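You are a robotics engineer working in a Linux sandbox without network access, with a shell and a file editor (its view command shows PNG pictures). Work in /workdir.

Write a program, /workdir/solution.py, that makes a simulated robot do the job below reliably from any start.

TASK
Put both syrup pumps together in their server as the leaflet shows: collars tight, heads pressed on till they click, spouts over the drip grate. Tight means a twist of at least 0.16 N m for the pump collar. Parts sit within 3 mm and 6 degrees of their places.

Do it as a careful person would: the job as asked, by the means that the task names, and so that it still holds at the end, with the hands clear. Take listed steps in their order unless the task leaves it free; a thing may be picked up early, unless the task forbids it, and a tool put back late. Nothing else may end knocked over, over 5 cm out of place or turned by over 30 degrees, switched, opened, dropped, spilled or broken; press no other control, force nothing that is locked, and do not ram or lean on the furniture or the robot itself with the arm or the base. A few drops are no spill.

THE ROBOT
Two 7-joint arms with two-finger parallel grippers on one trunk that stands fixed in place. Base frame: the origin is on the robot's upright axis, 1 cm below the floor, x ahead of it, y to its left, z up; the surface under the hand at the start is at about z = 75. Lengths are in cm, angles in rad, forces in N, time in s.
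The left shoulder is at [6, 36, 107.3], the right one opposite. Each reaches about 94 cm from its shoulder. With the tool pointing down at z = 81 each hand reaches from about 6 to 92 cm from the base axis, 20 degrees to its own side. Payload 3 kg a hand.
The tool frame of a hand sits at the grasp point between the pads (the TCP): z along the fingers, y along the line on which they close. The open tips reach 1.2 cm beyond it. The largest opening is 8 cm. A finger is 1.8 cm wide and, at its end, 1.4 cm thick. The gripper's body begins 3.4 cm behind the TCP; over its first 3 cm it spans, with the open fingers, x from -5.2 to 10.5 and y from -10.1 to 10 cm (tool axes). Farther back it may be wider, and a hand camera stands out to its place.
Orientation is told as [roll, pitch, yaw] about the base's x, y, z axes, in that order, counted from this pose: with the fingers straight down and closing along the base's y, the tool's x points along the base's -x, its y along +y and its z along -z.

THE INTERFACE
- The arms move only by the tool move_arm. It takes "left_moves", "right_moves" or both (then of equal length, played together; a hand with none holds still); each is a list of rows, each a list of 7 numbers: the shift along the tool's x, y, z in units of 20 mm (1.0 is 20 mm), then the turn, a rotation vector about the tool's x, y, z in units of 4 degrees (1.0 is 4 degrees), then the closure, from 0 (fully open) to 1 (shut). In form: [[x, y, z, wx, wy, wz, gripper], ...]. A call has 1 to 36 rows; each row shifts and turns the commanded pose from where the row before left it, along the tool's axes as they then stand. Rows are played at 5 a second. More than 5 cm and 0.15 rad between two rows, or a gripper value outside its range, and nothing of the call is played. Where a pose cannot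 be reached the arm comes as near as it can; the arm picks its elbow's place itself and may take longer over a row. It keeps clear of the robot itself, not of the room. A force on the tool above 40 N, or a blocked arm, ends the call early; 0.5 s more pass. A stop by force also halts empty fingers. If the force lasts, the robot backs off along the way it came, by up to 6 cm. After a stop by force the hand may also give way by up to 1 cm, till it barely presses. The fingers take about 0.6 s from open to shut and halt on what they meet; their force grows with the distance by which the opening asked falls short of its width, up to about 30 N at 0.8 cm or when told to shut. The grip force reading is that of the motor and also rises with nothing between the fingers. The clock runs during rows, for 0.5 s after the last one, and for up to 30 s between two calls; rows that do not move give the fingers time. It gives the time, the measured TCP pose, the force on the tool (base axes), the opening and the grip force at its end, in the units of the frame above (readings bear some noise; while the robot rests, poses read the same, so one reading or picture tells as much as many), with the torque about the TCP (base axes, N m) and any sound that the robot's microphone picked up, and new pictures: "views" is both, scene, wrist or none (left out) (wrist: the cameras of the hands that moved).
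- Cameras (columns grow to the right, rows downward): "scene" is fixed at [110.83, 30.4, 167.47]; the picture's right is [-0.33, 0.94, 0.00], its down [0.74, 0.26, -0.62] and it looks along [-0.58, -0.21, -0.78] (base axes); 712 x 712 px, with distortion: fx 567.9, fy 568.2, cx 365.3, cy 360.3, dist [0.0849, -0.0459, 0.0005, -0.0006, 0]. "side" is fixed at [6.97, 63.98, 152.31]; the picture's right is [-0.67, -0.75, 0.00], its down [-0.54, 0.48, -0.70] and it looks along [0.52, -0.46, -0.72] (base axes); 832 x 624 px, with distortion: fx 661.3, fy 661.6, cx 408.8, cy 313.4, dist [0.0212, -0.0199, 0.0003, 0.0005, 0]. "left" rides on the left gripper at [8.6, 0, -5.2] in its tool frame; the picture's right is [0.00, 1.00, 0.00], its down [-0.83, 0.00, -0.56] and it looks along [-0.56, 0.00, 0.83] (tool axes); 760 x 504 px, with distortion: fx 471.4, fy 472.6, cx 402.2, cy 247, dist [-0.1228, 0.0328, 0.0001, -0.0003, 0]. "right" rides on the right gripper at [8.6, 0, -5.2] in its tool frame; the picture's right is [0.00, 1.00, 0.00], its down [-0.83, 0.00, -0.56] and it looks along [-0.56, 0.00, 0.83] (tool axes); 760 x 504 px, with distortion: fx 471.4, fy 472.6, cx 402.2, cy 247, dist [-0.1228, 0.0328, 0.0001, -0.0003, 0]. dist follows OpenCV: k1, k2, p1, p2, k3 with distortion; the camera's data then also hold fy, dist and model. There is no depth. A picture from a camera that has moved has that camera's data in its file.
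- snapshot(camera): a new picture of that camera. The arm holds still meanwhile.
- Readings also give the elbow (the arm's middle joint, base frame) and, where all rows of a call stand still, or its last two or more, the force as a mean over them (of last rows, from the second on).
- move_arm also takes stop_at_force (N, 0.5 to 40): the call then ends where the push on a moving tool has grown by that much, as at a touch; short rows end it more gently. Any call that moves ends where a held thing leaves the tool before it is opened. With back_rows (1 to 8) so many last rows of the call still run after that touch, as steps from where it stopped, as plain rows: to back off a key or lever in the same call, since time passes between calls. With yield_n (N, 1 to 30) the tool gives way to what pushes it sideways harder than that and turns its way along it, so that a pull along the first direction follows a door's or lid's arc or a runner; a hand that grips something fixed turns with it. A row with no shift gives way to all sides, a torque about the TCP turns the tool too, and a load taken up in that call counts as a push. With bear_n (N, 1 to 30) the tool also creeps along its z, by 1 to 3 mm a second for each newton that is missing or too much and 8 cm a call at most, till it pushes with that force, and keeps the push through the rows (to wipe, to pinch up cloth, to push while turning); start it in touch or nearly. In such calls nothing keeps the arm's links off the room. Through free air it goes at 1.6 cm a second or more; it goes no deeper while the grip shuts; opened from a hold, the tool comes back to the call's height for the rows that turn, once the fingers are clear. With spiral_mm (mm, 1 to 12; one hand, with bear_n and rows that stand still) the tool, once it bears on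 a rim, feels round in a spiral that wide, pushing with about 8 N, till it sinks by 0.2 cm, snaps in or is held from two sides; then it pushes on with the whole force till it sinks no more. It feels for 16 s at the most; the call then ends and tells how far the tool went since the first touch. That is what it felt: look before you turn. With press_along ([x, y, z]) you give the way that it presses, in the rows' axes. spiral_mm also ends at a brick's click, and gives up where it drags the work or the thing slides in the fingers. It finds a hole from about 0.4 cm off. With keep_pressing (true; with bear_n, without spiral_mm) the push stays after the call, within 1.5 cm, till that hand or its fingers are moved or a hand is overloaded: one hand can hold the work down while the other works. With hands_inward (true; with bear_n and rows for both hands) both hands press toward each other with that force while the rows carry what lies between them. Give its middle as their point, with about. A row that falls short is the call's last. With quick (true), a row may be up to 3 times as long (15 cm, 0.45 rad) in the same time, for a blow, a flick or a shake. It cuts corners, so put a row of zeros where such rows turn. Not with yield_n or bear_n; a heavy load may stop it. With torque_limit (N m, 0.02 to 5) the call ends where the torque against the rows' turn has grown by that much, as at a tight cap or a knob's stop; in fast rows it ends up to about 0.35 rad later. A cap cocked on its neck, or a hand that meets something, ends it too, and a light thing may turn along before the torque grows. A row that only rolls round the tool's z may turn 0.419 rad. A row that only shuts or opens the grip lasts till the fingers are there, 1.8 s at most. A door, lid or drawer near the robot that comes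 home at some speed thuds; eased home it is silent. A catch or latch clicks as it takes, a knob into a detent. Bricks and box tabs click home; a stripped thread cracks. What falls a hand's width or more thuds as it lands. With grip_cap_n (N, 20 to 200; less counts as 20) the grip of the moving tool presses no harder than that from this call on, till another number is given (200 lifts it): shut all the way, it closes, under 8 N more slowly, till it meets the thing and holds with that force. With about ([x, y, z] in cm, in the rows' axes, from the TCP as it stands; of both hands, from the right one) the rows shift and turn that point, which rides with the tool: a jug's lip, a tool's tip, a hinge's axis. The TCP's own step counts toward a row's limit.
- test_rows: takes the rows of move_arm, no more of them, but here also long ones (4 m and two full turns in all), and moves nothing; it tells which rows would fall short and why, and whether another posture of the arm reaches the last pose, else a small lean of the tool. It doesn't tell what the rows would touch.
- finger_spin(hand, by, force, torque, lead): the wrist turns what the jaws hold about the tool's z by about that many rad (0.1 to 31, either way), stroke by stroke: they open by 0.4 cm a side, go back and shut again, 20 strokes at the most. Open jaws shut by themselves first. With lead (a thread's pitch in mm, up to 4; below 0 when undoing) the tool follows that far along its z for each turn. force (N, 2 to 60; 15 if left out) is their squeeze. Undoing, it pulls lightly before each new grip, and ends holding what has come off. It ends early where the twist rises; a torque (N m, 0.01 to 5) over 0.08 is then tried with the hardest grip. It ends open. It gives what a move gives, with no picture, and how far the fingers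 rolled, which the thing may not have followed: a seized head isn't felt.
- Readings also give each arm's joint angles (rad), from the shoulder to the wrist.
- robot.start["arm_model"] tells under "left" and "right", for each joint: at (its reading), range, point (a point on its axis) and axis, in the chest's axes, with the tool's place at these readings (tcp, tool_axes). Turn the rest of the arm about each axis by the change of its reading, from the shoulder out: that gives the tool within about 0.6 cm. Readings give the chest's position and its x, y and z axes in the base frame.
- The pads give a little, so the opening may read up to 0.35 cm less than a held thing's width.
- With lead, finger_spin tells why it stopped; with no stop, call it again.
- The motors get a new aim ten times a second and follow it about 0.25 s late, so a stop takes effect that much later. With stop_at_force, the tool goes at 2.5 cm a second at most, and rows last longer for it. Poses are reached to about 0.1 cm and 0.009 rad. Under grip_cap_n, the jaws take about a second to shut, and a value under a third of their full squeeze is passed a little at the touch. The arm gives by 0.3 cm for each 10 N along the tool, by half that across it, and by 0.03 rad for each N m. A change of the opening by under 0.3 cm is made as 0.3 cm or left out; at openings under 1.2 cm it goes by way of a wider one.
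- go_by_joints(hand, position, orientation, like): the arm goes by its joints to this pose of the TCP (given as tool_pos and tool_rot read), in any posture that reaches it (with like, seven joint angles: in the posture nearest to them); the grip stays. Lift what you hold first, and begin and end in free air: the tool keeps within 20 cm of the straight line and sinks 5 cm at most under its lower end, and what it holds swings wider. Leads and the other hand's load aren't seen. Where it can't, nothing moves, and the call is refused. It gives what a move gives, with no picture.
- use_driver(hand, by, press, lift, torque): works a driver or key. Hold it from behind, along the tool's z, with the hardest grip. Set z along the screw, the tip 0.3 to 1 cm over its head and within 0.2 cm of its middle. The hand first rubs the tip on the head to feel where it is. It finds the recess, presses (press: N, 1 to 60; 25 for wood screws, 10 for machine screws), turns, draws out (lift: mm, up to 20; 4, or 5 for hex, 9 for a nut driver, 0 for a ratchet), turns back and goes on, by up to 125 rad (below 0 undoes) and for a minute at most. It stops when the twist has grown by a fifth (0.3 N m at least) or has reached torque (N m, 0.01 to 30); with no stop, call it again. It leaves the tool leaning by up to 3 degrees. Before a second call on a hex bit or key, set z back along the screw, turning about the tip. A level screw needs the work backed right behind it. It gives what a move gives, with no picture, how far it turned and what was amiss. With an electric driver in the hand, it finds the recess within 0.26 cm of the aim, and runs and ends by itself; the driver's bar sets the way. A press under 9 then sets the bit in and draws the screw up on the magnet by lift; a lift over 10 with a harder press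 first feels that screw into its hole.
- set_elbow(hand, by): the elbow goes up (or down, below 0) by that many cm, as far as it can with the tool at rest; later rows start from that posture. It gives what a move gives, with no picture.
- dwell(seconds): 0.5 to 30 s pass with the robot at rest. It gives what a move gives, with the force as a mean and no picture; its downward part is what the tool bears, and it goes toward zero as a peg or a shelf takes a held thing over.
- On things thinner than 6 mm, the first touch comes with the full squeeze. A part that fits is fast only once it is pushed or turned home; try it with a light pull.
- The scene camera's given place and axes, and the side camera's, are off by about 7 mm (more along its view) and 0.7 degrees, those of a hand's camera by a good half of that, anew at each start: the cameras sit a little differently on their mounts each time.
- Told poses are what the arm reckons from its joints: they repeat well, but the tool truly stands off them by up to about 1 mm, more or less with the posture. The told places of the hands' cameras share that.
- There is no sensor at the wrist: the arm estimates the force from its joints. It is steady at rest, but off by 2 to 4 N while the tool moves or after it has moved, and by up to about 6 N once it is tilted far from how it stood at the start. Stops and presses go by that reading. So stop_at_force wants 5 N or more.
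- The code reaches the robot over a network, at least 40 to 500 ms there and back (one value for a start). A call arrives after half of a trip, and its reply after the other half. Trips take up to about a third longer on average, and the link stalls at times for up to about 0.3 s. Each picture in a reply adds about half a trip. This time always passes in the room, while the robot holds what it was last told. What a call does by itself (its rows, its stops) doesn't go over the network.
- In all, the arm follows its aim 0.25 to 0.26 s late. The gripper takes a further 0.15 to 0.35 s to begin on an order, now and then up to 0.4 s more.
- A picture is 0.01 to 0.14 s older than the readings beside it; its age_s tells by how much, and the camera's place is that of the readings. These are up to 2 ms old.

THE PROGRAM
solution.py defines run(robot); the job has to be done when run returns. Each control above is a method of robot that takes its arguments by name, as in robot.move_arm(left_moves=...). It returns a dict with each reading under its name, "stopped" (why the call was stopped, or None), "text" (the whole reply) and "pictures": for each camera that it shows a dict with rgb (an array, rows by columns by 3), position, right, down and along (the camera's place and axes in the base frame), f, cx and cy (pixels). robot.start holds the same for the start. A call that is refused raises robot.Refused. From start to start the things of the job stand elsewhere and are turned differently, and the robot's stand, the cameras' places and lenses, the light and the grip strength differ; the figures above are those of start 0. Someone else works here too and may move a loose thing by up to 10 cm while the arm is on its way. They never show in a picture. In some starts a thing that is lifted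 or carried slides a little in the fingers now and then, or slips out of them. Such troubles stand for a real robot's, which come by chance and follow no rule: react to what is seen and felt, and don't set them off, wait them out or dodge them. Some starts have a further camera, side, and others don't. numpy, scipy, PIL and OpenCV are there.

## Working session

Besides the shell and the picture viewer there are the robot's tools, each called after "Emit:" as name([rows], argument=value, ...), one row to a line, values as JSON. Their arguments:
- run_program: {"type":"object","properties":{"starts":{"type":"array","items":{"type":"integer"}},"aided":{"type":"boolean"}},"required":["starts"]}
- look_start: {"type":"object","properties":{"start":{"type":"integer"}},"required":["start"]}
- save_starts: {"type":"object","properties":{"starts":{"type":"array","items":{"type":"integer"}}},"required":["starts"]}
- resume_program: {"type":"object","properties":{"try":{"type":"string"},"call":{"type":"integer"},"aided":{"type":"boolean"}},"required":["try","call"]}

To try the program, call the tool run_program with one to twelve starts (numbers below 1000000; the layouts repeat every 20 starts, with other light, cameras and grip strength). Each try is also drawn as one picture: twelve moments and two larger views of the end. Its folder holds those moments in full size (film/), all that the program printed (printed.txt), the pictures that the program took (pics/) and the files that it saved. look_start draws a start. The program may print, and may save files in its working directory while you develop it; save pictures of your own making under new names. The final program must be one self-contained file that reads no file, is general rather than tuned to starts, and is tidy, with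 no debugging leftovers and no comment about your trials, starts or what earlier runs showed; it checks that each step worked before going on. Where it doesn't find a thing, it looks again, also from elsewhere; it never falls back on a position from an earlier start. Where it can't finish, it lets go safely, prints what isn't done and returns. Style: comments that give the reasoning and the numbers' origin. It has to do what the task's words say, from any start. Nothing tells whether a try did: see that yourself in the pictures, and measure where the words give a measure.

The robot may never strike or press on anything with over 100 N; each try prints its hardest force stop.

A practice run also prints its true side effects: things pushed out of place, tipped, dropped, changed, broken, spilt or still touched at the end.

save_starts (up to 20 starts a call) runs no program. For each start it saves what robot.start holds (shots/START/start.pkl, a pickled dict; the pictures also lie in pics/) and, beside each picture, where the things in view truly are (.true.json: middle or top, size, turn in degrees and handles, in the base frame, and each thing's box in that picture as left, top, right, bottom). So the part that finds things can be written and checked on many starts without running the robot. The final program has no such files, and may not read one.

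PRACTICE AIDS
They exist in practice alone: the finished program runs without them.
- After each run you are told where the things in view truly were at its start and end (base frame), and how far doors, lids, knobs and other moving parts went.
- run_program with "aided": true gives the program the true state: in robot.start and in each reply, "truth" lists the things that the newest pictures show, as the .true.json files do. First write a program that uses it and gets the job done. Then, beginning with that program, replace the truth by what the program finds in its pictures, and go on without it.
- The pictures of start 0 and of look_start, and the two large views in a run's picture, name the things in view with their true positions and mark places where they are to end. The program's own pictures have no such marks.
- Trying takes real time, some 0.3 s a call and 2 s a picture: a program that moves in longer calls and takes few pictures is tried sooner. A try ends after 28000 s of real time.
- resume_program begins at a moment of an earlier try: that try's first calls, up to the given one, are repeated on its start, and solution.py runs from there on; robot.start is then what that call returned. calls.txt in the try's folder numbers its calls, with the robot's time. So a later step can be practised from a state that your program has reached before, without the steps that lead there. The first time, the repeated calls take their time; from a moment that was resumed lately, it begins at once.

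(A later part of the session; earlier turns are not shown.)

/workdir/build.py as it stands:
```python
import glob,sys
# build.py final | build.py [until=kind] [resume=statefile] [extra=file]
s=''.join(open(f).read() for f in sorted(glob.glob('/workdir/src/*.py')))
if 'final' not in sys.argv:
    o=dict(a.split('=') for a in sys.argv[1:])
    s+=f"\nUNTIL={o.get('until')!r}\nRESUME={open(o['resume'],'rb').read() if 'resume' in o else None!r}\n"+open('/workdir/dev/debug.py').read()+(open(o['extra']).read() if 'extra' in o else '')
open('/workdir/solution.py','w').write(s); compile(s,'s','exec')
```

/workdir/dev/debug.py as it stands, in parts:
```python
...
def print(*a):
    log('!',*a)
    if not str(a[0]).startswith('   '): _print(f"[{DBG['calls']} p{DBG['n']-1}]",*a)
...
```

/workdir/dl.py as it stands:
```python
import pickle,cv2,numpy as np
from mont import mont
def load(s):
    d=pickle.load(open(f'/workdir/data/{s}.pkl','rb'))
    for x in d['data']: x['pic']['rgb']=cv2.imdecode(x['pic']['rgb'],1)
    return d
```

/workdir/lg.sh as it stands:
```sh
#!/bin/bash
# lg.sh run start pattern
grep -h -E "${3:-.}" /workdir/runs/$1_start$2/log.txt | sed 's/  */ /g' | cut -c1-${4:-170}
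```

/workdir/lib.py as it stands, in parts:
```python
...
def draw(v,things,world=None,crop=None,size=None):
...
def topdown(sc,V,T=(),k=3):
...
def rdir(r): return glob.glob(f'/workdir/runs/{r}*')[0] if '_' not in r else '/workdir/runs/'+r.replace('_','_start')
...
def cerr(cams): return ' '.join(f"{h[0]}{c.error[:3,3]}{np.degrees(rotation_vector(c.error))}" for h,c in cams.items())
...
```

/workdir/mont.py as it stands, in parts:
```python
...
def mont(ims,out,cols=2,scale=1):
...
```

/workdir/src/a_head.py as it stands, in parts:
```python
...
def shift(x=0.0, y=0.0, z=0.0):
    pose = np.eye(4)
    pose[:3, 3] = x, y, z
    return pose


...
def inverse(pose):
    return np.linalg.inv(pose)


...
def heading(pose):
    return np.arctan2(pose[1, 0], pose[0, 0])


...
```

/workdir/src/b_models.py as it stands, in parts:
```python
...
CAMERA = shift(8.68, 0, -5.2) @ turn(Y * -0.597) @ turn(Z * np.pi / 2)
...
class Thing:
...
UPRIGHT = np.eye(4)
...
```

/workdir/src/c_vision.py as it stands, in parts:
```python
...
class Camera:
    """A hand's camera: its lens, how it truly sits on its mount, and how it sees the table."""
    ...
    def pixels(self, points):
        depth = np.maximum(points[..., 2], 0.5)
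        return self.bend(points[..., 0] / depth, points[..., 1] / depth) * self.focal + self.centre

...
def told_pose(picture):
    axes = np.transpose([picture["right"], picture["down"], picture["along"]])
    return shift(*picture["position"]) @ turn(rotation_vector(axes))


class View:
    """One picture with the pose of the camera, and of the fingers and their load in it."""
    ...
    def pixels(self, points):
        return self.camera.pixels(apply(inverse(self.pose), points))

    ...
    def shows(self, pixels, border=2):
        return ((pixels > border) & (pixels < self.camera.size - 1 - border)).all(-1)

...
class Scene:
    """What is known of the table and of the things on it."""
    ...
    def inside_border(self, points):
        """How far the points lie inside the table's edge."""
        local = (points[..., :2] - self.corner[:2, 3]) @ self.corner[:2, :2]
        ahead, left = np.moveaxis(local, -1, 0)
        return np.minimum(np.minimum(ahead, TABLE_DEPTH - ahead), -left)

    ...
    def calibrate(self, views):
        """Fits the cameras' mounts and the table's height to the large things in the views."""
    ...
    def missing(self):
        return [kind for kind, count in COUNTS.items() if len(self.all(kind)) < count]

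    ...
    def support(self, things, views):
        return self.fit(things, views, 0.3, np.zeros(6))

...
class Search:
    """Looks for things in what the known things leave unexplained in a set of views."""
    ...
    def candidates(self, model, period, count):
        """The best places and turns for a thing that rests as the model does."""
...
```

```bash
cd /workdir && cat src/h_job.py
```

```text
# -------------------------------------------------------------------- the job

TRAY = (0, RECESS_Y)
# The grate lies in its seat, or else up on the tray's rim, 0.7 cm higher: with one side, with one
# end or all round.
GRATE_RESTS = ([UPRIGHT]
               + [shift(0, 0.35 * side, 0.35) @ turn(X * 0.125 * side) for side in (-1, 1)]
               + [shift(x, 0, 0.35) @ turn(Y * -0.035 * np.sign(x)) for x in np.arange(-7.5, 8)]
               + [shift(x, 0, 0.7) for x in range(-8, 9)])
# The wires of its top: the way across them, half their length as sampled, and their places.
GRATE_WIRES = ((X, 2.3 * Y, (-9.88, 9.88)), (Y, 3 * X, (-2.7, -1.66, -0.55, 0.55, 1.66, 2.7)))
# Push fits take up to 25 N.
FIRM = 29
# With the hand straight over a collar the stem would meet the palm. At this lean, and with the
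# pump's axis through this point of the fingertips, it passes 0.5 cm in front of the palm.
COLLAR_LEAN, COLLAR_GRIP = 0.7, (-0.5, 0, FINGER_TIP)
# The collar's thread, and a height at which the pads cover it from its first turn to its last.
PITCH, COLLAR_GRIP_HEIGHT = 0.3, 12.4
STROKE_STEP = np.pi / 24  # a row may turn by 0.15 rad at the most
# The 0.16 N m that the task asks for, and 0.15 N m for the scatter of the torque reading.
TIGHT = 0.31


def lengthwise_push(x):
    """End points, way and height of the push on a grate that lies this far along from its seat.
    The way slopes as the grate does, and so begins above the drying board's pegs."""
    end = X * np.sign(x)
    return [9.65 * end, 9.65 * end - Y / 2], -(abs(x) + 1.8) * (end + 0.07 * Z), TRAY_RIM + 0.3


def wire_contrast(view, pose):
    """How much brighter the grate's wires are than both their sides, 2 mm off, at the best shift of
    up to 7 mm. That leaves out the camera's errors and keeps what a tilt does to their pattern."""
    contrast, offsets = 0.0, np.arange(-0.9, 0.91, 0.04)
    for across, along, places in GRATE_WIRES:
        lines = (np.add.outer(places, offsets).reshape(-1, 1, 1) * across
                 + np.linspace(-along, along, 30) + 1.7 * Z)
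        light = view.colours(view.pixels(apply(pose, lines)))[..., 0]
        light = light.mean(1).reshape(len(places), -1)
        ridges = light[:, 5:-5] - np.maximum(light[:, :-10], light[:, 10:])
        contrast += np.sqrt(ridges.clip(0)).mean(0).max()
    return contrast


class Job(Handling):
    """The steps of the leaflet. Each can be begun again after a failure."""

    def fitted(self, place, *kinds):
        return [part for part in self.scene.all(*kinds or PARTS) if part.fitted == place]

    def frame(self, place):
        """The frame on the table under a place in the server. A barrel has 1.5 mm of play in its
        well, so once it is in, it gives the pump's axis."""
        frame = self.scene.server.pose @ shift(*place)
        for barrel in self.fitted(place, "barrel"):
            frame[:2, 3] = barrel.position[:2]
        return frame

    def targets(self, kind, place):
        """The poses in which the part may be let go."""
        pose = raised(self.frame(place), PARTS[kind].release)
        if kind != "grate":
            return spun(pose, kind)
        # No finger fits between grate and server, so the grate is laid in with one end still
        # out over the tray's rim, sloping by the rim's 0.7 cm over the 13 cm that are inside.
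        # That has to be an end from which a hand can then push it home.
        ends = [end for end in (-1, 1)
                if self.best_path(self.sweeps(*lengthwise_push(7.2 * end)), *self.loose())]
        return np.vstack([spun(pose @ shift(7.2 * end) @ turn(Y * -0.054 * end), kind)
                          for end in ends or (-1, 1)])

    def measure_server(self, views, place):
        # One picture from close by shows too little of the server to tell its turn.
        freedom = ON_THE_TABLE if len(views) > 1 else SIDEWAYS
        # In the steepest grip the camera is level with the server's top and sees only the neck.
        edge_on = views[-1].eye[2] < self.scene.table + SERVER_TOP + 4
        if not edge_on and self.scene.refine(self.scene.server, views, freedom) < SEEN:
            self.doubt(self.scene.server)
        for barrel in self.fitted(place, "barrel"):
            self.scene.fit([barrel], views, 0.4, freedom)
            for part in self.fitted(place):
                part.pose[:2, 3] = barrel.position[:2]

    def line_up(self, arm, place, targets):
        """Brings the held part over its place; returns the tool's pose for letting it go.

        Part and place are measured in the same picture, so the camera's errors drop out.
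        """
        kind = arm.load.kind
        height = PARTS[kind].hover - PARTS[kind].release
        in_frame = inverse(self.frame(place)) @ self.carry(arm, targets, height + 1.5)
        for _ in range(4):
            view = self.look(arm)
            if kind != "grate":  # which hides the tray
                self.measure_server([view], place)
            self.measure_load(arm, view)
            target = self.frame(place) @ in_frame
            off = inverse(raised(target, height)) @ view.tool @ arm.load.pose
            goal = target @ inverse(arm.load.pose)
            arm.move(raised(goal, height), 0.5)
            if norm(off[:3, 3]) < 0.3 and norm(rotation_vector(off)) < 0.04:
                return goal
        raise Failed(f"the {kind} can't be lined up")

    def insert(self, kind, place):
        """Fetches a part, lowers it into its place and lets go."""
        for arm in self.arms:
            arm.heard = ""
        targets = self.targets(kind, place)
        arm = self.fetch(kind, targets)
        goal = self.line_up(arm, place, targets)
        if kind == "barrel":  # only its last centimetre is a close fit
            arm.feel(raised(goal, 1.5), 0.5)
        arm.feel(goal)
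        # Plunger and head are push fits. What a push doesn't bring down stands on a rim.
        force = FIRM if kind in ("plunger", "head") else 10
        for options in ({}, {"spiral_mm": 4}) if kind not in ("grate", "ball") else ():
            if arm.pose[2, 3] - goal[2, 3] > 0.4:
                arm.bear_down(force, **options)
        if arm.pose[2, 3] - goal[2, 3] > PARTS[kind].short:
            raise Failed(f"the {kind} did not go in")
        seats = spun(raised(self.frame(place), PARTS[kind].seat), kind)
        pose = arm.pose @ arm.load.pose
        if kind != "grate":
            pose = seats[angle_between(pose, seats).argmin()]
        self.scene.things.append(Thing(kind, pose, fitted=place))
        arm.let_go()

    def approach(self, part, paths, height=5):
        """Brings shut fingers to this height over the start of the best of the paths."""
        plan = self.with_room(partial(self.best_path, np.array(paths), part))
        if not plan:
            raise Failed(f"no hand has room at the {part.kind}")
        arm, path = plan
        self.travel(arm, raised(path[0], height))
        arm.set_opening(0)
        return arm, path

    def press(self, part):
        """Presses on the part's top with shut fingers; returns how high it is over its seat."""
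        top = self.frame(part.fitted)[:3, 3] + Z * (PARTS[part.kind].seat + part.bounds[1, 2])
        arm, (pose,) = self.approach(part, [[tool_pose(top + Z * tip_depth(lean), yaw, lean)]
                                            for lean in (0, 0.6, -0.6) for yaw in YAWS])
        self.measure_server([self.look(arm)], part.fitted)
        pose[:2, 3] = self.frame(part.fitted)[:2, 3]
        arm.move(raised(pose, 4))
        if arm.feel(raised(pose, -1)) > 0.2:
            arm.bear_down(FIRM)
        return arm.pose[2, 3] - pose[2, 3]

    def miss(self, part):
        part.fitted = None
        self.doubt(part)

    def inspect(self, part, distance, freedom):
        """Measures a fitted part from two sides; returns its pose in the frame of its seat."""
        views = self.look_around(self.arms, part, distance, 2)
        self.measure_server(views, part.fitted)
        if self.scene.fit([part], views, 1.0, freedom, self.scene.server.pose[:3, :3]) < SEEN:
            self.miss(part)
        return inverse(raised(self.frame(part.fitted), PARTS[part.kind].seat)) @ part.pose

    def sweeps(self, points, way, height):
        """The paths that move the fingertips, at this height, along the way up to one of the
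        points. All is in the tray's frame."""
        ends = np.vstack([pushing(point + Z * height, way, GRATE_TOP + 0.3 - height)
                          for point in points])
        steps = [shift(*way * left) for left in spaced(-1, 0, 2 / norm(way))]
        return self.frame(TRAY) @ steps @ ends[:, None]

    def sweep(self, grate, points, way, height):
        arm, path = self.approach(grate, self.sweeps(points, way, height))
        self.look(arm)
        arm.descend(raised(path[0], GRATE_TOP + 0.9 - height))
        if arm.feel(path[0]) > 1:
            raise Failed("the hand met something on its way to the grate")
        arm.feel(path[-1], force=10)
        arm.move(shift(*self.frame(TRAY)[:3, :3] @ (Z - unit(way)) / 2) @ arm.pose)

    def locate_grate(self, grate):
        """Returns how it rests. A free fit can't tell its many parallel edges apart, so each way
        is tried on the pictures, which may have its distance 2 mm wrong."""
        views = self.look_around(self.arms, grate, 28, 2)
        self.measure_server(views, TRAY)
        seat = raised(self.frame(TRAY), RECESS_FLOOR)
        contrasts = [[[wire_contrast(view, raised(seat, error) @ rest) for error in (-0.2, 0, 0.2)]
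                      for view in views] for rest in GRATE_RESTS]
        rest = GRATE_RESTS[np.max(contrasts, 2).sum(1).argmax()]
        grate.pose = seat @ rest
        if self.scene.fit([grate], views, 0.4, SIDEWAYS) < SEEN / 2:
            self.miss(grate)
        return rest

    def finish_grate(self, grate):
        """Pushes the grate off the tray's rim until it drops into its seat. Each push ends 0.35 cm
        past the seat, which the play in the tray and the give of the fingers take up."""
        rest = inverse(self.frame(TRAY)) @ grate.pose
        for _ in range(5):
            x, y = rest[:2, 3]
            along = np.outer((0, -3, 3, -6, 6), X)
            if abs(x) > 0.25:
                self.sweep(grate, *lengthwise_push(x))
            elif y < -0.1:
                self.sweep(grate, along - 2.45 * Y, 2.5 * Y, TRAY_RIM + 0.3)
            else:  # no finger fits behind it, so it is drawn forward by its top
                self.sweep(grate, along - 2 * Y, -1.5 * Y, GRATE_TOP - 0.2)
            grate.pose = raised(self.frame(TRAY), RECESS_FLOOR)
            rest = self.locate_grate(grate)
            if rest is UPRIGHT:
                return
        raise Failed("the grate does not lie flat in its tray")

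    def finish_barrel(self, barrel):
        if abs(self.inspect(barrel, 28, (0.3, 0.3, 0.3, 0, 0, 0.05))[2, 3]) > 0.35:
            raise Failed("the barrel does not sit in its well")

    def look_into_bore(self, part):
        """Seen from straight above, the bore ends in a black hole in a black seat. The ball has to
        cover the hole and the spring the seat, and both are about as light as the bore's wall."""
        frame = self.frame(part.fitted)
        eye = frame[:3, 3] + Z * (NECK_TOP + 20)
        arm, _ = self.approach(part, [[looking(eye, 0, yaw, lean)]
                                      for lean in (0.3, 0.6, 0.85) for yaw in YAWS], 0)
        view = self.look(arm)
        self.measure_server([view], part.fitted)
        radii = np.array([0.2 if part.kind == "ball" else 1.15, 1.5])
        rings = apply(self.frame(part.fitted), radii[:, None, None] * circle(24) + Z * BORE_BOTTOM)
        covered, wall = view.colours(view.pixels(rings))[..., 0].mean(1)
        if covered < wall - 0.7:
            self.miss(part)

    def finish_plunger(self, part):
        """Only a pump with all its parts in order ends at the right height."""
        height = self.press(part)
        if abs(height) > 0.45:
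            raise Failed(f"the {part.kind} ends {height:+.1f} cm from its seat")

    def finish_head(self, head):
        if "snap" not in "".join(arm.heard for arm in self.arms):
            self.finish_plunger(head)
        # At 2.5 degrees the middle of the spout is 2 of the 3 mm allowed out of place.
        if abs(heading(self.inspect(head, 28, (0.3, 0.3, 0.3, 0, 0, 0.1)))) > np.radians(2.5):
            self.turn_spout(head)
            raise Failed("the spout was not over the grate")

    def turn_spout(self, head):
        seats, pump = self.targets("head", head.fitted), self.fitted(head.fitted)
        if plan := self.plan([head], seats, *pump):
            _, arm, grip = plan
            self.travel(arm, raised(grip, 5))
            arm.set_opening(PARTS["head"].width + SPARE_OPENING)
            if arm.feel(grip, 0.5) < 0.5:
                arm.set_opening(0, grip_cap_n=200)
                arm.play(straight(arm.aim, seats[0] @ inverse(head.pose) @ grip, 0.2, 0.03))
                head.pose = seats[0]
                arm.let_go()

    def collar_pose(self, place, yaw, sunk=0.0):
        point = self.frame(place)[:3, 3] + Z * (COLLAR_GRIP_HEIGHT - sunk)
        return tool_pose(point, yaw, COLLAR_LEAN) @ inverse(shift(*COLLAR_GRIP))

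    def plan_stroke(self, place, opening, *ignored):
        """The arm, and its longest clockwise run of yaws round the pump, or None."""
        space, runs = self.space(*self.fitted(place), *ignored), []
        poses = np.array([self.collar_pose(place, yaw) for yaw in np.arange(48) * STROKE_STEP])
        for arm in self.arms:
            scores = self.rate(arm, poses, opening, space)
            by_twist = sorted(zip(arm.chain.polar(poses)[:, 5], scores), reverse=True)
            for least in (2.6, 2.0, 0):
                for free, run in itertools.groupby(by_twist, lambda entry: entry[1] >= least):
                    yaws = np.array(list(run))[:, 0]
                    if free and len(yaws) > 3:
                        runs.append((min(len(yaws) - 1, 16) * (1 + least / 3), arm, yaws))
        if not runs:
            return None
        _, arm, yaws = max(runs, key=lambda run: run[0] - (run[1] in self.parked))
        spare = max(len(yaws) - 17, 0) // 2
        return arm, yaws[spare:len(yaws) - spare]

    def reach_round_collar(self, arm, place, yaw):
        self.travel(arm, raised(self.collar_pose(place, yaw), 8))
        arm.set_opening(PARTS["collar"].width + SPARE_OPENING)
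        self.measure_server([self.look(arm)], place)
        arm.move(raised(self.collar_pose(place, yaw), 7))
        arm.descend(self.collar_pose(place, yaw))

    def turn_collar(self, arm, place, yaws):
        """One stroke and the way back. Returns the twist at its end, as the torque that goes when
        the fingers open; the reading itself is off by up to 0.4 N m."""
        arm.move(self.collar_pose(place, yaws[0]))
        arm.set_opening(0, grip_cap_n=24)
        if not arm.spans(PARTS["collar"].width):
            raise Failed("the fingers did not close on the collar")
        if trouble := arm.play([self.collar_pose(place, yaw, (yaws[0] - yaw) / (2 * np.pi) * PITCH)
                                for yaw in yaws[1:]]):
            raise Failed(trouble)
        axis = self.frame(place)[:3, 3]
        held = arm.twist_about(axis)
        arm.let_go()
        twist = held - arm.twist_about(axis)
        if trouble := arm.play([self.collar_pose(place, yaw) for yaw in yaws[::-1]]):
            raise Failed(trouble)
        return twist

    def finish_collar(self, collar):
        """Screws the collar down stroke by stroke. A light grip is a clutch that spares the
        thread: the pads slip at 0.7 N m at the most."""
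        place, opening = collar.fitted, PARTS["collar"].width + SPARE_OPENING
        to_go = self.inspect(collar, 22, UP_AND_DOWN)[2, 3] / PITCH * 2 * np.pi
        plan = self.with_room(partial(self.plan_stroke, place, opening))
        if not plan:
            raise Failed("no hand has room to turn the collar")
        arm, yaws = plan
        posture, twists = np.full(7, np.inf), []
        # The twist at which the pads slip varies round the collar, so the last, short strokes
        # differ in length. Two of them have to be firm.
        for short in itertools.cycle(range(3, 7)):
            if sum(twist > TIGHT for twist in twists[-5:]) >= 2:
                break
            if to_go < -4 * np.pi:
                raise Failed("the collar does not come tight")
            if abs(arm.reading("joint angles") - posture).max() > 0.4:  # the elbow drifts
                self.reach_round_collar(arm, place, yaws[0])
                posture = arm.reading("joint angles")
            stroke = yaws[:1 + max(int(to_go / STROKE_STEP), short)]
            twists.append(self.turn_collar(arm, place, stroke))
            to_go -= stroke[0] - stroke[-1]
        if abs(self.inspect(collar, 22, UP_AND_DOWN)[2, 3]) > 0.2:
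            raise Failed("the collar is not down on its seat")

    def complete(self, kind, place):
        """Fits one part and checks it, beginning again where something goes wrong."""
        finish = {"grate": self.finish_grate, "barrel": self.finish_barrel,
                  "ball": self.look_into_bore, "spring": self.look_into_bore,
                  "plunger": self.finish_plunger, "collar": self.finish_collar,
                  "head": self.finish_head}[kind]
        for attempt in range(14):
            try:
                if attempt:
                    self.recover()
                if not self.fitted(place, kind):
                    self.insert(kind, place)
                self.return_server()
                return finish(*self.fitted(place, kind))
            except Lost:
                raise
            except Failed as failure:
                print(f"{kind}: {failure}")
        raise Failed(f"the {kind} could not be fitted")

    def stand_clear(self, arm):
        if arm.load and not arm.has_lost_load:
            self.put_down(arm)
        arm.let_go()
        self.park(arm)


def run(robot):
    job = Job(robot)
    steps = [("grate", TRAY)] + [(kind, well) for kind in list(PARTS)[1:] for well in WELLS]
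    try:
        job.find_everything()
        while steps:
            job.complete(*steps[0])
            steps.pop(0)
        job.complete("head", WELLS[0])  # looks at it again, since the hand has worked beside it
        print("Both pumps are put together.")
    except Failed as failure:
        left = ", ".join(kind for kind, _ in steps) or "the last check of the heads"
        print(f"Stopped: {failure}. Not done: {left}.")
    for arm in sorted(job.arms, key=lambda arm: not arm.load):
        try:
            job.stand_clear(arm)
        except Failed as failure:
            print(f"The {arm.hand} hand is not clear: {failure}.")
```

```bash
cd /workdir && python3 build.py until=ball && grep -n "leaflet" src/b_models.py | cut -c1-200 && sed -n '/^def leaflet/,/^$/p' src/b_models.py; sed -n '/^SHAPES/,$p' src/b_models.py | head -120
```

```text
145:    "leaflet": [box((-21, 21), (0, 30.5), (-0.03, 0), PAPER,
152:    # block as high as a leaflet round what stands at the back of the next one.
160:COUNTS = {"board": 1, "server": 1, "leaflet": 1, "grate": 1, "barrel": 2, "head": 2, "cup": 1,
SHAPES = {
    "server": [box((-11.8, 11.8), (-2.3, 9.7), (0, SERVER_TOP), STEEL, MIRROR),
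               box((-11.8, 11.8), (-9.7, -2.3), (0, TRAY_RIM), BLACK),
               box((-11.0, 11.0), (-2.32, -2.3), (2.7, 10.3), LABEL)]
    + [box((x - 3.8, x + 3.8), (y - 3.8, y + 3.8), (SERVER_TOP, SERVER_TOP + 0.01), HOLE)
       for x, y in WELLS],
    "grate": [box((-10, 10), (-2.8, 2.8), (0, 1.8), STEEL, MIRROR)],
    "barrel": [cylinder(2.7, 0, 0.4, WHITE), cylinder(1.7, 0.4, 11.6, WHITE),
               box((-3.65, 3.65), (-3.65, 3.65), (8.7, 9.45), BLACK),
               box((-4.4, 4.4), (-4.4, 4.4), (9.45, 9.8), BLACK),
               cylinder(1.25, 11.6, 11.61, SHADE)],
    # Of the 1.6 cm ball only the part that mirrors the ceiling stands out. By the law of
    # reflection that looks like a ball of 0.7 times its size, 0.37 radii above its middle.
    "ball": [Ball(shift(z=1.09), (0.56, 0.56, 0.56), SHINE)],
    "spring": [cylinder(1.12, 0, 4.5, COIL)],
    "plunger": [cylinder(0.95, 0, 0.3, WHITE), cylinder(1.2, 0.3, 2.8, WHITE),
                cylinder(0.7, 2.8, 8.65, MIRROR), cylinder(0.6, 8.65, 8.8, STEEL)],
    "collar": [cylinder(2.3, 0, 2.2, STEEL, MIRROR), cylinder(0.75, 2.2, 2.21, HOLE),
               cylinder(1.8, -0.01, 0, HOLLOW)],
    "head": [cylinder(1.7, 0, 2.8, RED),
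             cylinder(0.46, 1.5, 9.6, RED, frame=shift(z=1.8) @ turn(X * np.pi / 2)),
             cylinder(0.45, 0, 1.8, RED, frame=shift(y=-9.55))],
    "board": [box((-8, 8), (-10, 10), (0, 0.8), BLUE)]
    + [cylinder(radius, 0.8, top, BLUE, PEG, shift(x, y)) for x in (-4, 4)
       for y, radius, top in ((6.8, 1.65, PEG_TOP), (-0.2, 0.75, PEG_TOP), (-6.8, 0.9, 1.1))],
    "leaflet": [box((-21, 21), (0, 30.5), (-0.03, 0), PAPER,
                    frame=shift(y=-9.6, z=0.1) @ turn(X * np.pi / 3)),
                box((-21, 21), (-9.5, 9.65), (0, 0.03), PAPER)],
    "waffle": [box((-4.1, 4.1), (-2.75, 2.75), (0, 2.2), FOOD),
               box((0.2, 3.7), (-2.3, 2.3), (2.2, 2.21), PAPER)],
    "cup": [cylinder(2.7, 0, 3.4, FOOD)],
    # From the table's near left corner: whatever shows past the edges of the work place, and a
    # block as high as a leaflet round what stands at the back of the next one.
    "floor": [box(x, y, (-0.01, 0), ANYTHING) for x, y in (
        ((-150, 0), (-250, 0)), ((TABLE_DEPTH, 250), (-250, 0)), ((-150, 250), (0, 150)),
        ((0, TABLE_DEPTH), (-250, -WORK_WIDTH)))],
    "neighbour": [box((40, TABLE_DEPTH), (-WORK_WIDTH - 40, -WORK_WIDTH), (0, 27), ANYTHING)],
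}
SURROUNDINGS = ("floor", "neighbour")
# How many there are of each, in the order of the search: large and plain things first.
COUNTS = {"board": 1, "server": 1, "leaflet": 1, "grate": 1, "barrel": 2, "head": 2, "cup": 1,
          "waffle": 1, "collar": 2, "plunger": 2, "spring": 2, "ball": 2}
SHARP_EDGED = ("board", "server", "grate", "barrel", "collar")
FAINT = ("spring", "ball")  # bright wire and a mirror show little of their outlines
SOFT = ("waffle", "cup")  # known by their colour alone

# The hand in the tool's frame, measured on pictures of one hand taken by the other: body,
# the block on its back, camera, camera strut, wrist.
PALM = 3.45
FINGER_TIP = 1.2
HAND = [box((-2.0, 2.0), (-10.2, 10.2), (-6.0, -PALM), ROBOT),
        box((-2.7, 2.7), (-10.4, 10.4), (-15.0, -6.0), ROBOT),
        box((-5.2, -2.0), (-1.6, 1.6), (-8.2, -4.5), ROBOT),
        box((-1.35, 1.35), (-1.35, 1.35), (-2.6, 0), ROBOT,
            frame=shift(8.65, 0, -5.3) @ turn(Y * -0.596)),
        box((2.7, 8.5), (-0.5, 0.5), (-9.8, -7.2), ROBOT),
        cylinder(4.6, -29.0, -11.0, WHITE)]
# The camera's frame (picture right, picture down, view) in the tool's frame, as told.
CAMERA = shift(8.68, 0, -5.2) @ turn(Y * -0.597) @ turn(Z * np.pi / 2)


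def fingers(gap, margin=0.0):
    """The finger's end and its knuckle on either side of this opening."""
    frames = [turn(Z * angle) @ shift(y=gap / 2) for angle in (0, np.pi)]
    return [Box(solid.frame, solid.half + margin, ROBOT) for frame in frames for solid in (
        box((-0.9, 0.9), (0, 1.45), (-0.8, FINGER_TIP), ROBOT, frame=frame),
        box((-1.05, 1.05), (0.9, 2.7), (-PALM, -0.8), ROBOT, frame=frame))]


@dataclass(eq=False)
class Thing:
    kind: str
    pose: np.ndarray
    solids: list = None
    fitted: tuple = None  # once a part sits in the server: its place there

    def __post_init__(self):
        self.solids = self.solids or SHAPES[self.kind]

    @property
    def position(self):
        return self.pose[:3, 3]

    @property
    def lies(self):
        return abs(self.pose[2, 2]) < 0.7

    @cached_property
    def bounds(self):
        corners = np.vstack([apply(s.frame, s.corners) for s in self.solids])
        return np.array([corners.min(0), corners.max(0)])

    @property
    def middle(self):
        return apply(self.pose, self.bounds).mean(0)

    @property
    def core(self):
        """The middle of its own axis."""
        return apply(self.pose, Z * self.bounds[1, 2] / 2)[0]

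    @property
    def foot(self):
        """Points on its underside."""
        points = apply(self.pose, skin(self.solids, 0.45))
        return points[points[:, 2] < points[:, 2].min() + 0.2]

    @cached_property
    def radius(self):
        return norm(np.ptp(self.bounds, axis=0)) / 2


def skin(solids, step):
    return np.vstack([apply(solid.frame, solid.skin(step)) for solid in solids])


def cast(things, origin, rays):
    """For each unit ray: distance, material and index of the first thing that it meets."""
    depth = np.full(len(rays), np.inf)
    material, owner = np.full(len(rays), TABLE), np.full(len(rays), -1)
```

Emit:
run_program(starts=[130,133,138], aided=true)

```text
start 130: the program ran to its end; ended at 364 s after 189 calls; force stops 0; side effects: none; picture: runs/054_start130/film.png
truly, at the start (base frame, cm): syrup server middle [56.3, -11.0, 79.4], turned -112.0 degrees; drip grate middle [33.4, -12.7, 74.7], turned -80.0 degrees; pump barrel middle [56.4, 17.8, 79.6], turned -4.0 degrees; valve ball middle [65.9, -33.9, 74.6], turned 66.0 degrees; pump spring middle [55.7, -29.9, 76.9], turned 145.0 degrees; pump plunger middle [69.0, -38.9, 78.2], turned -119.0 degrees; pump barrel middle [62.0, 31.4, 79.6], turned -156.0 degrees; valve ball middle [70.9, -29.6, 74.6], turned 0.0 degrees; pump spring middle [48.5, -40.9, 76.9], turned 15.0 degrees; pump plunger middle [33.5, -36.0, 78.2], turned 4.0 degrees; pump collar middle [35.0, 3.0, 74.9], turned -134.0 degrees; pump head middle [40.1, 14.8, 75.2], turned -167.0 degrees; pump collar middle [41.5, 33.5, 74.9], turned 2.0 degrees; pump head middle [32.3, 29.8, 75.2], turned -1.0 degrees; drying board middle [51.8, -36.0, 74.8], turned -89.0 degrees; syrup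 pump leaflet middle [83.7, -27.3, 87.1], turned -91.0 degrees
truly, at the end (base frame, cm): syrup server middle [56.3, -11.0, 79.4], turned -112.0 degrees; drip grate middle [50.8, -8.7, 75.6], turned -112.0 degrees; pump barrel middle [61.9, -7.1, 81.4], turned -22.0 degrees; valve ball middle [65.9, -33.9, 74.6], turned 66.0 degrees; pump spring middle [55.7, -29.9, 76.9], turned 145.0 degrees; pump plunger middle [69.0, -38.9, 78.2], turned -119.0 degrees; pump barrel middle [57.6, -17.5, 81.4], turned -112.0 degrees; valve ball middle [70.9, -29.6, 74.6], turned 0.0 degrees; pump spring middle [48.5, -40.9, 76.9], turned 15.0 degrees; pump plunger middle [33.5, -36.0, 78.2], turned 4.0 degrees; pump collar middle [35.0, 3.0, 74.9], turned -134.0 degrees; pump head middle [40.1, 14.8, 75.2], turned -167.0 degrees; pump collar middle [41.5, 33.5, 74.9], turned 2.0 degrees; pump head middle [32.3, 29.8, 75.2], turned -1.0 degrees; applesauce cup middle [42.5, -67.3, 75.5], turned -89.0 degrees; breakfast box right front ear middle [38.8, -84.9, 74.0], turned to -0.0 degrees (shut 90.0, open 0.0)
truly, parts that move: breakfast box right front ear turns from 90 (shut) to 0 (open) degrees: -0 at the start, -0 to -0 on the way, -0 at the end
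[185 p46] Stopped: until. Not done: ball, ball, spring, spring, plunger, plunger, collar, collar, head, head.

start 133: the program ran to its end; ended at 407 s after 229 calls; force stops 0; side effects: none; picture: runs/054_start133/film.png
truly, at the start (base frame, cm): syrup server middle [46.6, 10.2, 78.9], turned -90.0 degrees; drip grate middle [27.4, 8.8, 74.2], turned -88.0 degrees; pump barrel middle [67.3, 25.5, 79.1], turned 28.0 degrees; valve ball middle [61.6, -14.5, 74.1], turned -57.0 degrees; pump spring middle [34.6, -9.0, 75.6], turned -53.0 degrees; pump plunger middle [61.9, -22.2, 77.7], turned 76.0 degrees; pump barrel middle [50.2, 38.5, 79.1], turned -56.0 degrees; valve ball middle [28.4, -23.9, 74.1], turned 155.0 degrees; pump spring middle [62.1, 0.2, 75.6], turned -123.0 degrees; pump plunger middle [28.2, -9.1, 77.7], turned 112.0 degrees; pump collar middle [54.4, 49.9, 74.4], turned -95.0 degrees; pump head middle [27.4, 31.9, 74.7], turned 6.0 degrees; pump collar middle [38.9, 32.9, 74.4], turned 63.0 degrees; pump head middle [28.9, 44.3, 74.7], turned 112.0 degrees; drying board middle [46.5, -20.4, 74.3], turned -88.0 degrees; syrup pump leaflet middle [78.9, -15.6, 86.6], turned -90.0 degrees
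truly, at the end (base frame, cm): syrup server middle [46.7, 10.2, 78.9], turned -90.0 degrees; drip grate middle [40.7, 10.3, 75.1], turned -90.0 degrees; pump barrel middle [50.3, 15.8, 80.9], turned -1.0 degrees; valve ball middle [61.6, -14.5, 74.1], turned -57.0 degrees; pump spring middle [34.6, -9.0, 75.6], turned -53.0 degrees; pump plunger middle [61.9, -22.2, 77.7], turned 76.0 degrees; pump barrel middle [50.3, 4.6, 80.9], turned -90.0 degrees; valve ball middle [28.4, -23.9, 74.1], turned 155.0 degrees; pump spring middle [62.1, 0.2, 75.6], turned -123.0 degrees; pump plunger middle [28.2, -9.1, 77.7], turned 112.0 degrees; pump collar middle [54.4, 49.9, 74.4], turned -95.0 degrees; pump head middle [27.4, 31.9, 74.7], turned 6.0 degrees; pump collar middle [38.9, 32.9, 74.4], turned 63.0 degrees; pump head middle [28.9, 44.3, 74.7], turned 112.0 degrees; breakfast box right front ear middle [33.8, -69.3, 73.5], turned to -0.0 degrees (shut 90.0, open 0.0); breakfast box right side middle [34.2, -81.1, 73.5], turned to 0.0 degrees (shut 90.0, open 0.0)
truly, parts that move: breakfast box right front ear turns from 90 (shut) to 0 (open) degrees: -0 at the start, -0 to -0 on the way, -0 at the end; breakfast box right side turns from 90 (shut) to 0 (open) degrees: 0 at the start, 0 to 0 on the way, 0 at the end; breakfast box front wall turns from 90 (shut) to 0 (open) degrees: -0 at the start, -0 to -0 on the way, -0 at the end
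[154 p39] barrel: the barrel is not seen where it was
[225 p54] Stopped: until. Not done: ball, ball, spring, spring, plunger, plunger, collar, collar, head, head.

start 138: the program ran to its end; ended at 681 s after 350 calls; force stops 0; side effects: none; picture: runs/054_start138/film.png
truly, at the start (base frame, cm): syrup server middle [58.0, -2.7, 79.3], turned 177.0 degrees; drip grate middle [35.7, 0.2, 74.6], turned -94.0 degrees; pump barrel middle [61.8, 14.6, 79.5], turned 71.0 degrees; valve ball middle [27.2, 1.7, 74.5], turned 22.0 degrees; pump spring middle [49.4, -21.9, 76.0], turned 36.0 degrees; pump plunger middle [56.5, -42.8, 78.9], turned 15.0 degrees; pump barrel middle [61.8, 33.9, 79.5], turned -10.0 degrees; valve ball middle [55.2, -34.9, 75.3], turned 74.0 degrees; pump spring middle [29.9, -14.4, 76.0], turned 91.0 degrees; pump plunger middle [65.1, -22.1, 78.1], turned 41.0 degrees; pump collar middle [51.8, 21.8, 74.8], turned -93.0 degrees; pump head middle [36.4, 18.0, 75.1], turned -169.0 degrees; pump collar middle [40.9, 28.5, 74.8], turned 26.0 degrees; pump head middle [75.4, 12.4, 75.1], turned 79.0 degrees; syrup pump leaflet middle [78.7, -37.8, 87.0], turned -91.0 degrees; drying board middle [49.3, -34.7, 74.7], turned -91.0 degrees
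truly, at the end (base frame, cm): syrup server middle [58.0, -2.7, 79.3], turned 177.0 degrees; drip grate middle [58.3, 3.2, 75.5], turned -3.0 degrees; pump barrel middle [63.4, -6.6, 81.3], turned 88.0 degrees; valve ball middle [27.2, 1.7, 74.5], turned 22.0 degrees; pump spring middle [49.4, -21.9, 76.0], turned 36.0 degrees; pump plunger middle [56.5, -42.8, 78.9], turned 15.0 degrees; pump barrel middle [52.2, -6.1, 81.3], turned -3.0 degrees; valve ball middle [55.2, -34.9, 75.3], turned 74.0 degrees; pump spring middle [29.9, -14.4, 76.0], turned 91.0 degrees; pump plunger middle [65.1, -22.1, 78.1], turned 41.0 degrees; pump collar middle [51.8, 21.8, 74.8], turned -93.0 degrees; pump head middle [36.4, 18.0, 75.1], turned -169.0 degrees; pump collar middle [40.9, 28.5, 74.8], turned 26.0 degrees; pump head middle [75.4, 12.4, 75.1], turned 79.0 degrees; applesauce cup middle [37.1, -63.9, 75.4], turned -94.0 degrees; breakfast box right front ear middle [31.9, -81.2, 73.9], turned to -0.0 degrees (shut 90.0, open 0.0)
truly, parts that move: breakfast box inner wall turns from 90 (shut) to 0 (open) degrees: 0 at the start, 0 to 0 on the way, 0 at the end; breakfast box right front ear turns from 90 (shut) to 0 (open) degrees: -0 at the start, -0 to -0 on the way, -0 at the end
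[346 p91] Stopped: until. Not done: ball, ball, spring, spring, plunger, plunger, collar, collar, head, head.
```

```bash
cd /workdir && cat runs/053_start130/pics/010_left.json | tr -d ' \n' | cut -c1-700; echo; sed -n 1,14p runs/053_start130/calls.txt | cut -c1-200; cat src/e_arm.py | sed -n '/^class Arm/,$p'
```

```text
{"position":[58.09,59.99,116.0],"right":[1.0,0.0008,-0.0015],"down":[0.0014,-0.828,0.5607],"along":[-0.0008,-0.5608,-0.828],"f":471.4,"cx":402.2,"cy":247.0,"fy":472.6,"dist":[-0.1228,0.0328,0.0001,-0.0003,0],"model":"radial","age_s":0.101}

1 0.1 s snapshot
2 0.5 s snapshot
3 1.6 s move_arm
4 3.3 s go_by_joints
5 5.9 s go_by_joints
6 9.7 s go_by_joints
7 11.0 s dwell
8 11.2 s snapshot
9 13.2 s go_by_joints
10 14.6 s dwell
11 14.8 s snapshot
12 16.9 s go_by_joints
13 18.2 s dwell
14 18.4 s snapshot
class Arm:
    """One arm: its readings, the pose it was last told, its camera and what it holds."""

    def __init__(self, robot, hand, readings):
        self.robot, self.hand, self.readings = robot, hand, readings
        self.side = 1 if hand == "left" else -1
        self.chain = Chain(readings, hand)
        self.camera = Camera(self.picture(), self.pose)
        self.aim = self.pose
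        self.opening = min(self.gap, 8.0)
        self.load = None  # the held part, with its pose in the tool's frame
        self.heard = ""
        self.hindered = []  # poses on the way to which the hand met something

    def reading(self, name):
        return np.array(self.readings[f"{self.hand}_{name}"], float)

    @property
    def pose(self):
        spin = Rotation.from_euler("xyz", self.reading("tool_rot")).as_rotvec()
        return shift(*self.reading("tool_pos")) @ turn(spin) @ FINGERS_DOWN

    @property
    def gap(self):
        return float(self.reading("finger_gap"))

    def twist_about(self, point):
        """The torque on the tool about the vertical through the point, in N m."""
        lever = (self.pose[:3, 3] - point) / 100
        return (self.reading("ft_torque") + np.cross(lever, self.reading("force")))[2]

    def picture(self):
        return self.robot.snapshot(camera=self.hand)["pictures"][self.hand]

    def view(self):
        # A picture is up to 0.14 s older than its pose, so the arm has to come to rest first.
        self.command(self.robot.dwell, self.aim, seconds=0.6)
        return View(self.picture(), self.camera, self.gap, self.load)

    def spans(self, width):
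        """The pads give, so the opening reads up to 0.35 cm less than a held part's width."""
        return -0.45 < self.gap - width < 0.3

    @property
    def has_lost_load(self):
        return self.load and not self.spans(width_of(self.load.kind, self.load.pose))

    def command(self, control, aim, **arguments):
        """Makes one call that should end at the aim; returns why it didn't, or None."""
        try:
            reply = control(**arguments)
        except self.robot.Refused as refusal:
            return f"the robot refused ({refusal})"
        self.readings.update(reply)
        self.heard += str(reply.get("heard") or "")
        # Under its largest loads the arm gives by 1 cm and 0.03 rad.
        short = norm((aim - self.pose)[:3, 3]) > 1.2 or angle_between(aim, self.pose) > 0.04
        trouble = reply["stopped"] or ("the arm fell short" if short else None)
        self.aim = self.pose if trouble else aim
        if self.has_lost_load:
            raise Failed(f"the {self.load.kind} is no longer between the fingers")
        return trouble

    def play(self, poses, **options):
        """Runs through the poses; returns why the arm stopped early, or None."""
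        for first in range(0, len(poses), 36):
            chunk = poses[first:first + 36]
            steps = inverse(np.array([self.aim, *chunk[:-1]])) @ np.array(chunk)
            rows = np.c_[steps[:, :3, 3] / 2, np.degrees(rotation_vector(steps)) / 4,
                         np.full(len(steps), 1 - self.opening / 8)]
            options[f"{self.hand}_moves"] = rows.tolist()
            if trouble := self.command(self.robot.move_arm, chunk[-1], **options):
                return trouble
        return None

    def follow(self, poses):
        """Runs through poses in free air. A posture that the arm misses is not planned again."""
        if trouble := self.play(poses):
            self.chain.barred.append(self.chain.solve(poses[-1][None])[0][0])
            raise Failed(trouble) if "force" in trouble else Stuck(trouble)

    def move(self, goal, step=3.0):
        self.aim = self.pose
        self.follow(straight(self.aim, goal, step))

    def glide(self, way):
        """Goes through the poses of a long way. Its elbow drifts on that, and is set right."""
        self.aim = self.pose
        poses = [pose for pair in itertools.pairwise([self.aim, *way])
                 for pose in straight(*pair, 3)]
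        for first in range(0, len(poses), 18):
            self.follow(poses[first:first + 18])
            if abs(self.reading("joint angles")[2]) > 0.2:
                self.command(self.robot.set_elbow, self.aim, hand=self.hand, by=10)

    def feel(self, goal, step=0.2, force=TOUCH):
        """Goes toward the goal until it meets something; returns the way that is left.

        The stop acts 0.25 s late: at 0.2 cm a row that is 0.25 cm, or 8 N more. The force
        reading can jump by itself, so only a stop that comes again on the spot is a touch.
        """
        onward, left = unit((goal - self.aim)[:3, 3]), np.inf
        while True:
            stopped = self.play(straight(self.aim, goal, step), stop_at_force=force)
            before, left = left, (goal - self.pose)[:3, 3] @ onward
            if stopped:  # the robot's own aim stays on the line, however the tool has given way
                self.aim = shift(*-onward * left) @ goal
            if not stopped or left < 0.2 or left > before - 0.3:
                return left

    def descend(self, goal):
        if self.feel(goal, 0.5) > 0.5:
            self.hindered.append(goal)
            raise Failed(f"the {self.hand} hand met something on its way down")

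    def bear_down(self, force, **options):
        """Presses straight down for 5 s, then eases off."""
        down = (-self.aim[2, :3]).tolist()
        self.play([self.aim] * 25, bear_n=force, press_along=down, **options)
        if self.reading("force")[2] > TOUCH:
            self.play([self.aim] * 5, bear_n=4, press_along=down)
        self.aim = self.pose

    def set_opening(self, opening, **options):
        self.opening = opening
        self.play([self.aim] * 2, **options)

    def let_go(self):
        self.load = None
        self.set_opening(min(self.gap + SPARE_OPENING, 8.0))

    def body(self, poses):
        """Coarse points on hand, fingers and load."""
        points = [hand_skin(1.8), skin(fingers(max(self.gap, self.opening)), 0.9)]
        if self.load:
            points.append(apply(self.load.pose, skin(self.load.solids, 1.8)))
        return apply(poses, np.vstack(points))

    def plan_swing(self, goal, space):
        """The lowest clear way by the joints from above here to above the goal:
        the lift at the start and the postures at both ends."""
        lifts = np.arange(0.0, 40, 2)
        ends = []
        for pose, least in ((self.aim, -0.1), (goal, 0)):
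            poses = np.array([raised(pose, lift) for lift in lifts])
            joints, slack = self.chain.solve(poses)
            usable = (slack > least) & (space.lift_needed(self.body(poses), 2.4) <= 0)
            ends.append(list(zip(lifts[usable], joints[usable])))
        for (lift, first), (_, last) in sorted(itertools.product(*ends),
                                               key=lambda pair: pair[0][0] + pair[1][0]):
            joints = np.linspace(first, last, 3 + int(abs(last - first).max() / 0.05))
            if (space.is_clear(self.body(self.chain.forward(joints)[0]), 2.0)
                    and space.is_clear(self.chain.forearm(joints), 0.4)):
                return lift, first, last
        raise Failed("the arm finds no clear way")

    def swing(self, first, last):
        """From one posture to the next. Near the other arm go_by_joints refuses ways that rows
        can still take."""
        count = 2 + int(abs(last - first).max() / 0.03)
        poses = self.chain.forward(np.linspace(first, last, count))[0]
        angles = Rotation.from_matrix((poses[-1] @ FINGERS_DOWN)[:3, :3]).as_euler("xyz")
        if self.command(self.robot.go_by_joints, poses[-1], hand=self.hand, like=last.tolist(),
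                        position=poses[-1, :3, 3].tolist(), orientation=angles.tolist()):
            nearest = norm((poses - self.aim).reshape(count, -1)).argmin()
            self.follow(straight(self.aim, poses[nearest], 3) + [*poses[nearest:]])

    def travel(self, goal, space):
        """Straight up, across and straight down. The way across goes by the joints, because
        over long rows the elbow drifts into postures that run into the joints' limits."""
        lift, first, last = self.plan_swing(goal, space)
        if lift:
            self.move(raised(self.aim, lift))
        # Steps of 1 rad at most keep the tool within the 20 cm that go_by_joints allows.
        postures = np.linspace(first, last, 2 + int(abs(last - first)[:4].max()))
        for pair in itertools.pairwise(postures):
            self.swing(*pair)
        if norm((goal - self.aim)[:3, 3]) > 0.5:
            self.move(goal)
```

```bash
cd /workdir && cat >> lib.py <<'E'
import json,os
def raw(r,gap=8.0):
    """views of a run without debug files; dict by picture number"""
    V={}; cams={}
    for f in sorted(glob.glob(rdir(r)+'/pics/*_[lr]*.json')):
        n,h=os.path.basename(f)[:-5].split('_'); p=json.load(open(f)); p['rgb']=cv2.imread(f[:-4]+'png')[...,::-1].copy()
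        if h not in cams: cams[h]=Camera(p,told_pose(p)@inverse(CAMERA))
        if int(n)>2: v=View(p,cams[h],gap); v.hand=h; v.n=int(n); V[int(n)]=v
    return cams,V
def spy(kinds=None):
    old=Search.find
    def find(self,kind,count=1,solids=None):
        seen=[]; oc=Search.candidates; of=Scene.fit
        def cand(s,*a):
            for sc_,th in oc(s,*a): seen.append([sc_,None,th]); yield sc_,th
        def fit(s,things,*a,**k):
            r=of(s,things,*a,**k); seen[-1][1]=r; return r
        Search.candidates,Scene.fit=cand,fit
        try: f=old(self,kind,count,solids)
        finally: Search.candidates,Scene.fit=oc,of
        if not kinds or kind in kinds:
            for a,b,th in sorted(seen,key=lambda e:-e[0]*e[1])[:count+2]: print('  ',kind,'T' if th in f else '-',round(float(a),3),round(float(b),3),th.position,round(np.degrees(heading(th.pose))),int(th.lies))
        return f
    Search.find=find
E
cat > t88.py <<'E'
from lib import *
import sys
spy(sys.argv[2].split(','))
cams,V=raw(sys.argv[1]); V=list(V.values()); sc=Scene(); sc.calibrate(V[:14]); print(sc.missing(),sc.table,cerr(cams),sc.corner[:2,3],heading(sc.corner),[c.table_colour for c in cams.values()])
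for t in sc.things: print(t.kind,t.middle,round(np.degrees(heading(t.pose))),int(t.lies),end='; ')
cv2.imwrite(f'v/top{sys.argv[1]}.png',topdown(sc,V[:14]))
E
(python3 t88.py 053_130 leaflet > o1.txt 2>&1 &) ; python3 t88.py 053_138 ball 2>&1 | cut -c1-1500; sleep 5; echo; cat o1.txt | cut -c1-1500
```

```text
   ball T 0.543 0.604 [ 55.05 -34.9   74.39] 0 0
   ball - 0.383 0.253 [ 69.8  -58.54  73.59] 0 0
   ball - 0.286 0.263 [ 70.02 -17.07  73.59] 0 0
   ball - 0.219 0.101 [ 94.45 -24.86  73.59] 0 0
['ball'] 73.60134383478938 l[ 0.35 -0.03  1.32][ 0.31 -0.36  0.05] r[ 0.38  0.11 -0.27][-0.5  -0.11 -0.44] [29.71 44.3 ] -0.05999999999999978 [array([ 4.77,  0.27, -0.01,  0.01], dtype=float32), array([ 4.67,  0.3 , -0.02,  0.  ], dtype=float32)]
floor [76.62 -8.61 73.6 ] -3 0; neighbour [ 76.52 -93.76  87.1 ] -3 0; board [ 49.21 -34.69  74.6 ] -91 0; server [57.91 -2.63 79.21] 177 0; leaflet [ 78.83 -37.91  86.86] 89 0; grate [35.6   0.23 74.5 ] 86 0; barrel [61.71 33.93 79.41] 80 0; barrel [61.77 14.61 79.41] 71 0; head [36.31 17.97 75.  ] -169 0; head [75.3  12.47 75.  ] 79 0; cup [ 37.08 -64.57  75.3 ] 0 0; waffle [ 49.92 -64.19  74.71] -10 0; collar [40.81 28.51 74.7 ] 0 0; collar [51.74 21.78 74.7 ] 0 0; plunger [ 56.43 -42.76  78.8 ] 0 0; plunger [ 65.02 -22.07  78.  ] 0 0; spring [ 49.33 -21.83  75.85] 0 0; spring [ 29.79 -14.39  75.85] 0 0; ball [ 55.05 -34.9   75.49] 0 0; 

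   leaflet T 0.33 0.771 [ 83.63 -27.38  74.2 ] -92 0
   leaflet - 0.417 0.434 [ 83.7  -27.53  74.2 ] 88 0
   leaflet - 0.236 0.155 [ 86.25 -36.21  74.2 ] 147 0
   leaflet - 0.316 0.161 [ 85.08 -27.03  73.75] -87 0
   leaflet - 0.394 0.12 [ 83.31 -27.33  73.75] 86 0
   leaflet - 0.202 0.055 [ 91.65 -31.1   73.75] 180 0
['leaflet'] 73.74918405003204 l[-0.22 -0.35  0.13][ 0.4  0.1 -0.3] r[-0.37  0.18  0.29][ 0.21  0.   -0.35] [26.21 39.53] 0.020000000000000295 [array([ 4.81,  0.27, -0.02,  0.  ], dtype=float32), array([ 4.88,  0.2 , -0.01,  0.01], dtype=float32)]
floor [77.2  -9.46 73.74] 1 0; neighbour [ 83.9  -94.34  87.25] 1 0; board [ 51.87 -36.06  74.75] -89 0; server [ 56.35 -10.95  79.35] -112 0; grate [ 33.47 -12.69  74.65] 100 0; barrel [56.54 17.82 79.55] 86 0; barrel [62.09 31.45 79.55] 24 0; head [32.36 29.87 75.15] 0 0; head [40.15 14.85 75.15] -167 0; cup [ 42.36 -67.86  75.45] 0 0; waffle [ 54.87 -66.47  74.85] -5 0; collar [41.59 33.6  74.85] 0 0; collar [35.12  3.06 74.85] 0 0; plunger [ 33.55 -36.06  78.15] 0 0; plunger [ 69.1  -38.9   78.15] 0 0; spring [ 55.74 -29.88  76.8 ] 0 0; spring [ 48.58 -40.94  76.8 ] 0 0; ball [ 65.88 -33.9   74.84] 0 0; ball [ 70.89 -29.6   74.84] 0 0; 
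```

```bash
cd /workdir && cat > t89.py <<'E'
from lib import *
cams,V=raw('053_138'); V=list(V.values()); sc=Scene(); sc.calibrate(V[:14])
pickle.dump((sc.table,sc.corner,[(t.kind,t.pose) for t in sc.things],{h:(c.error,c.table_colour) for h,c in cams.items()}),open('data/c138.pkl','wb'))
b=Thing('ball',shift(27.1,1.7,sc.table)); ims=[]
print(sc.inside_border(b.position))
for v in V[:28]:
    if v.shows(v.pixels(b.middle))[0]:
        ims.append(draw(v,[b],sc.things+[b],b,300)); print(v.n,sc.support([b],[v]))
mont(ims,'v/a.png',4,1)
print(sc.fit([b],V[:14],.7),b.position)
s=Search(sc,V[:14],centre=(27,2),half=(5,5))
for x,t in s.candidates(Thing('ball',UPRIGHT),0,3): print(x,t.position)
E
python3 t89.py; ./lg.sh 054 138 'table|!|=====' | head
```

```text
-0.050704178771023144
9 0.0
16 0.15278329642719593
20 0.3446258430741573
23 0.4030962911978883
37 0.0
45 0.29599500157481606
48 0.42382509121800555
52 0.4110036560381777
67 0.45048788798607325
70 0.0
74 0.20868282494173918
77 0.2775192317017218
94 0.31604464559805345
101 0.14261616325864895
105 0.3728512166576027
0.6002382526801573 [26.97  1.86 73.6 ]
[225 p69] table 73.65457802176977
[225 p69] ===== grate (0, -5.9) 429.5
[287 p79] ===== barrel (-5.6, 3.7) 563.2
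[315 p85] ===== barrel (5.6, 3.7) 615.4
[346 p91] ===== ball (-5.6, 3.7) 671.2
[346 p91] ! Stopped: until. Not done: ball, ball, spring, spring, plunger, plunger, collar, collar, head, head.
```

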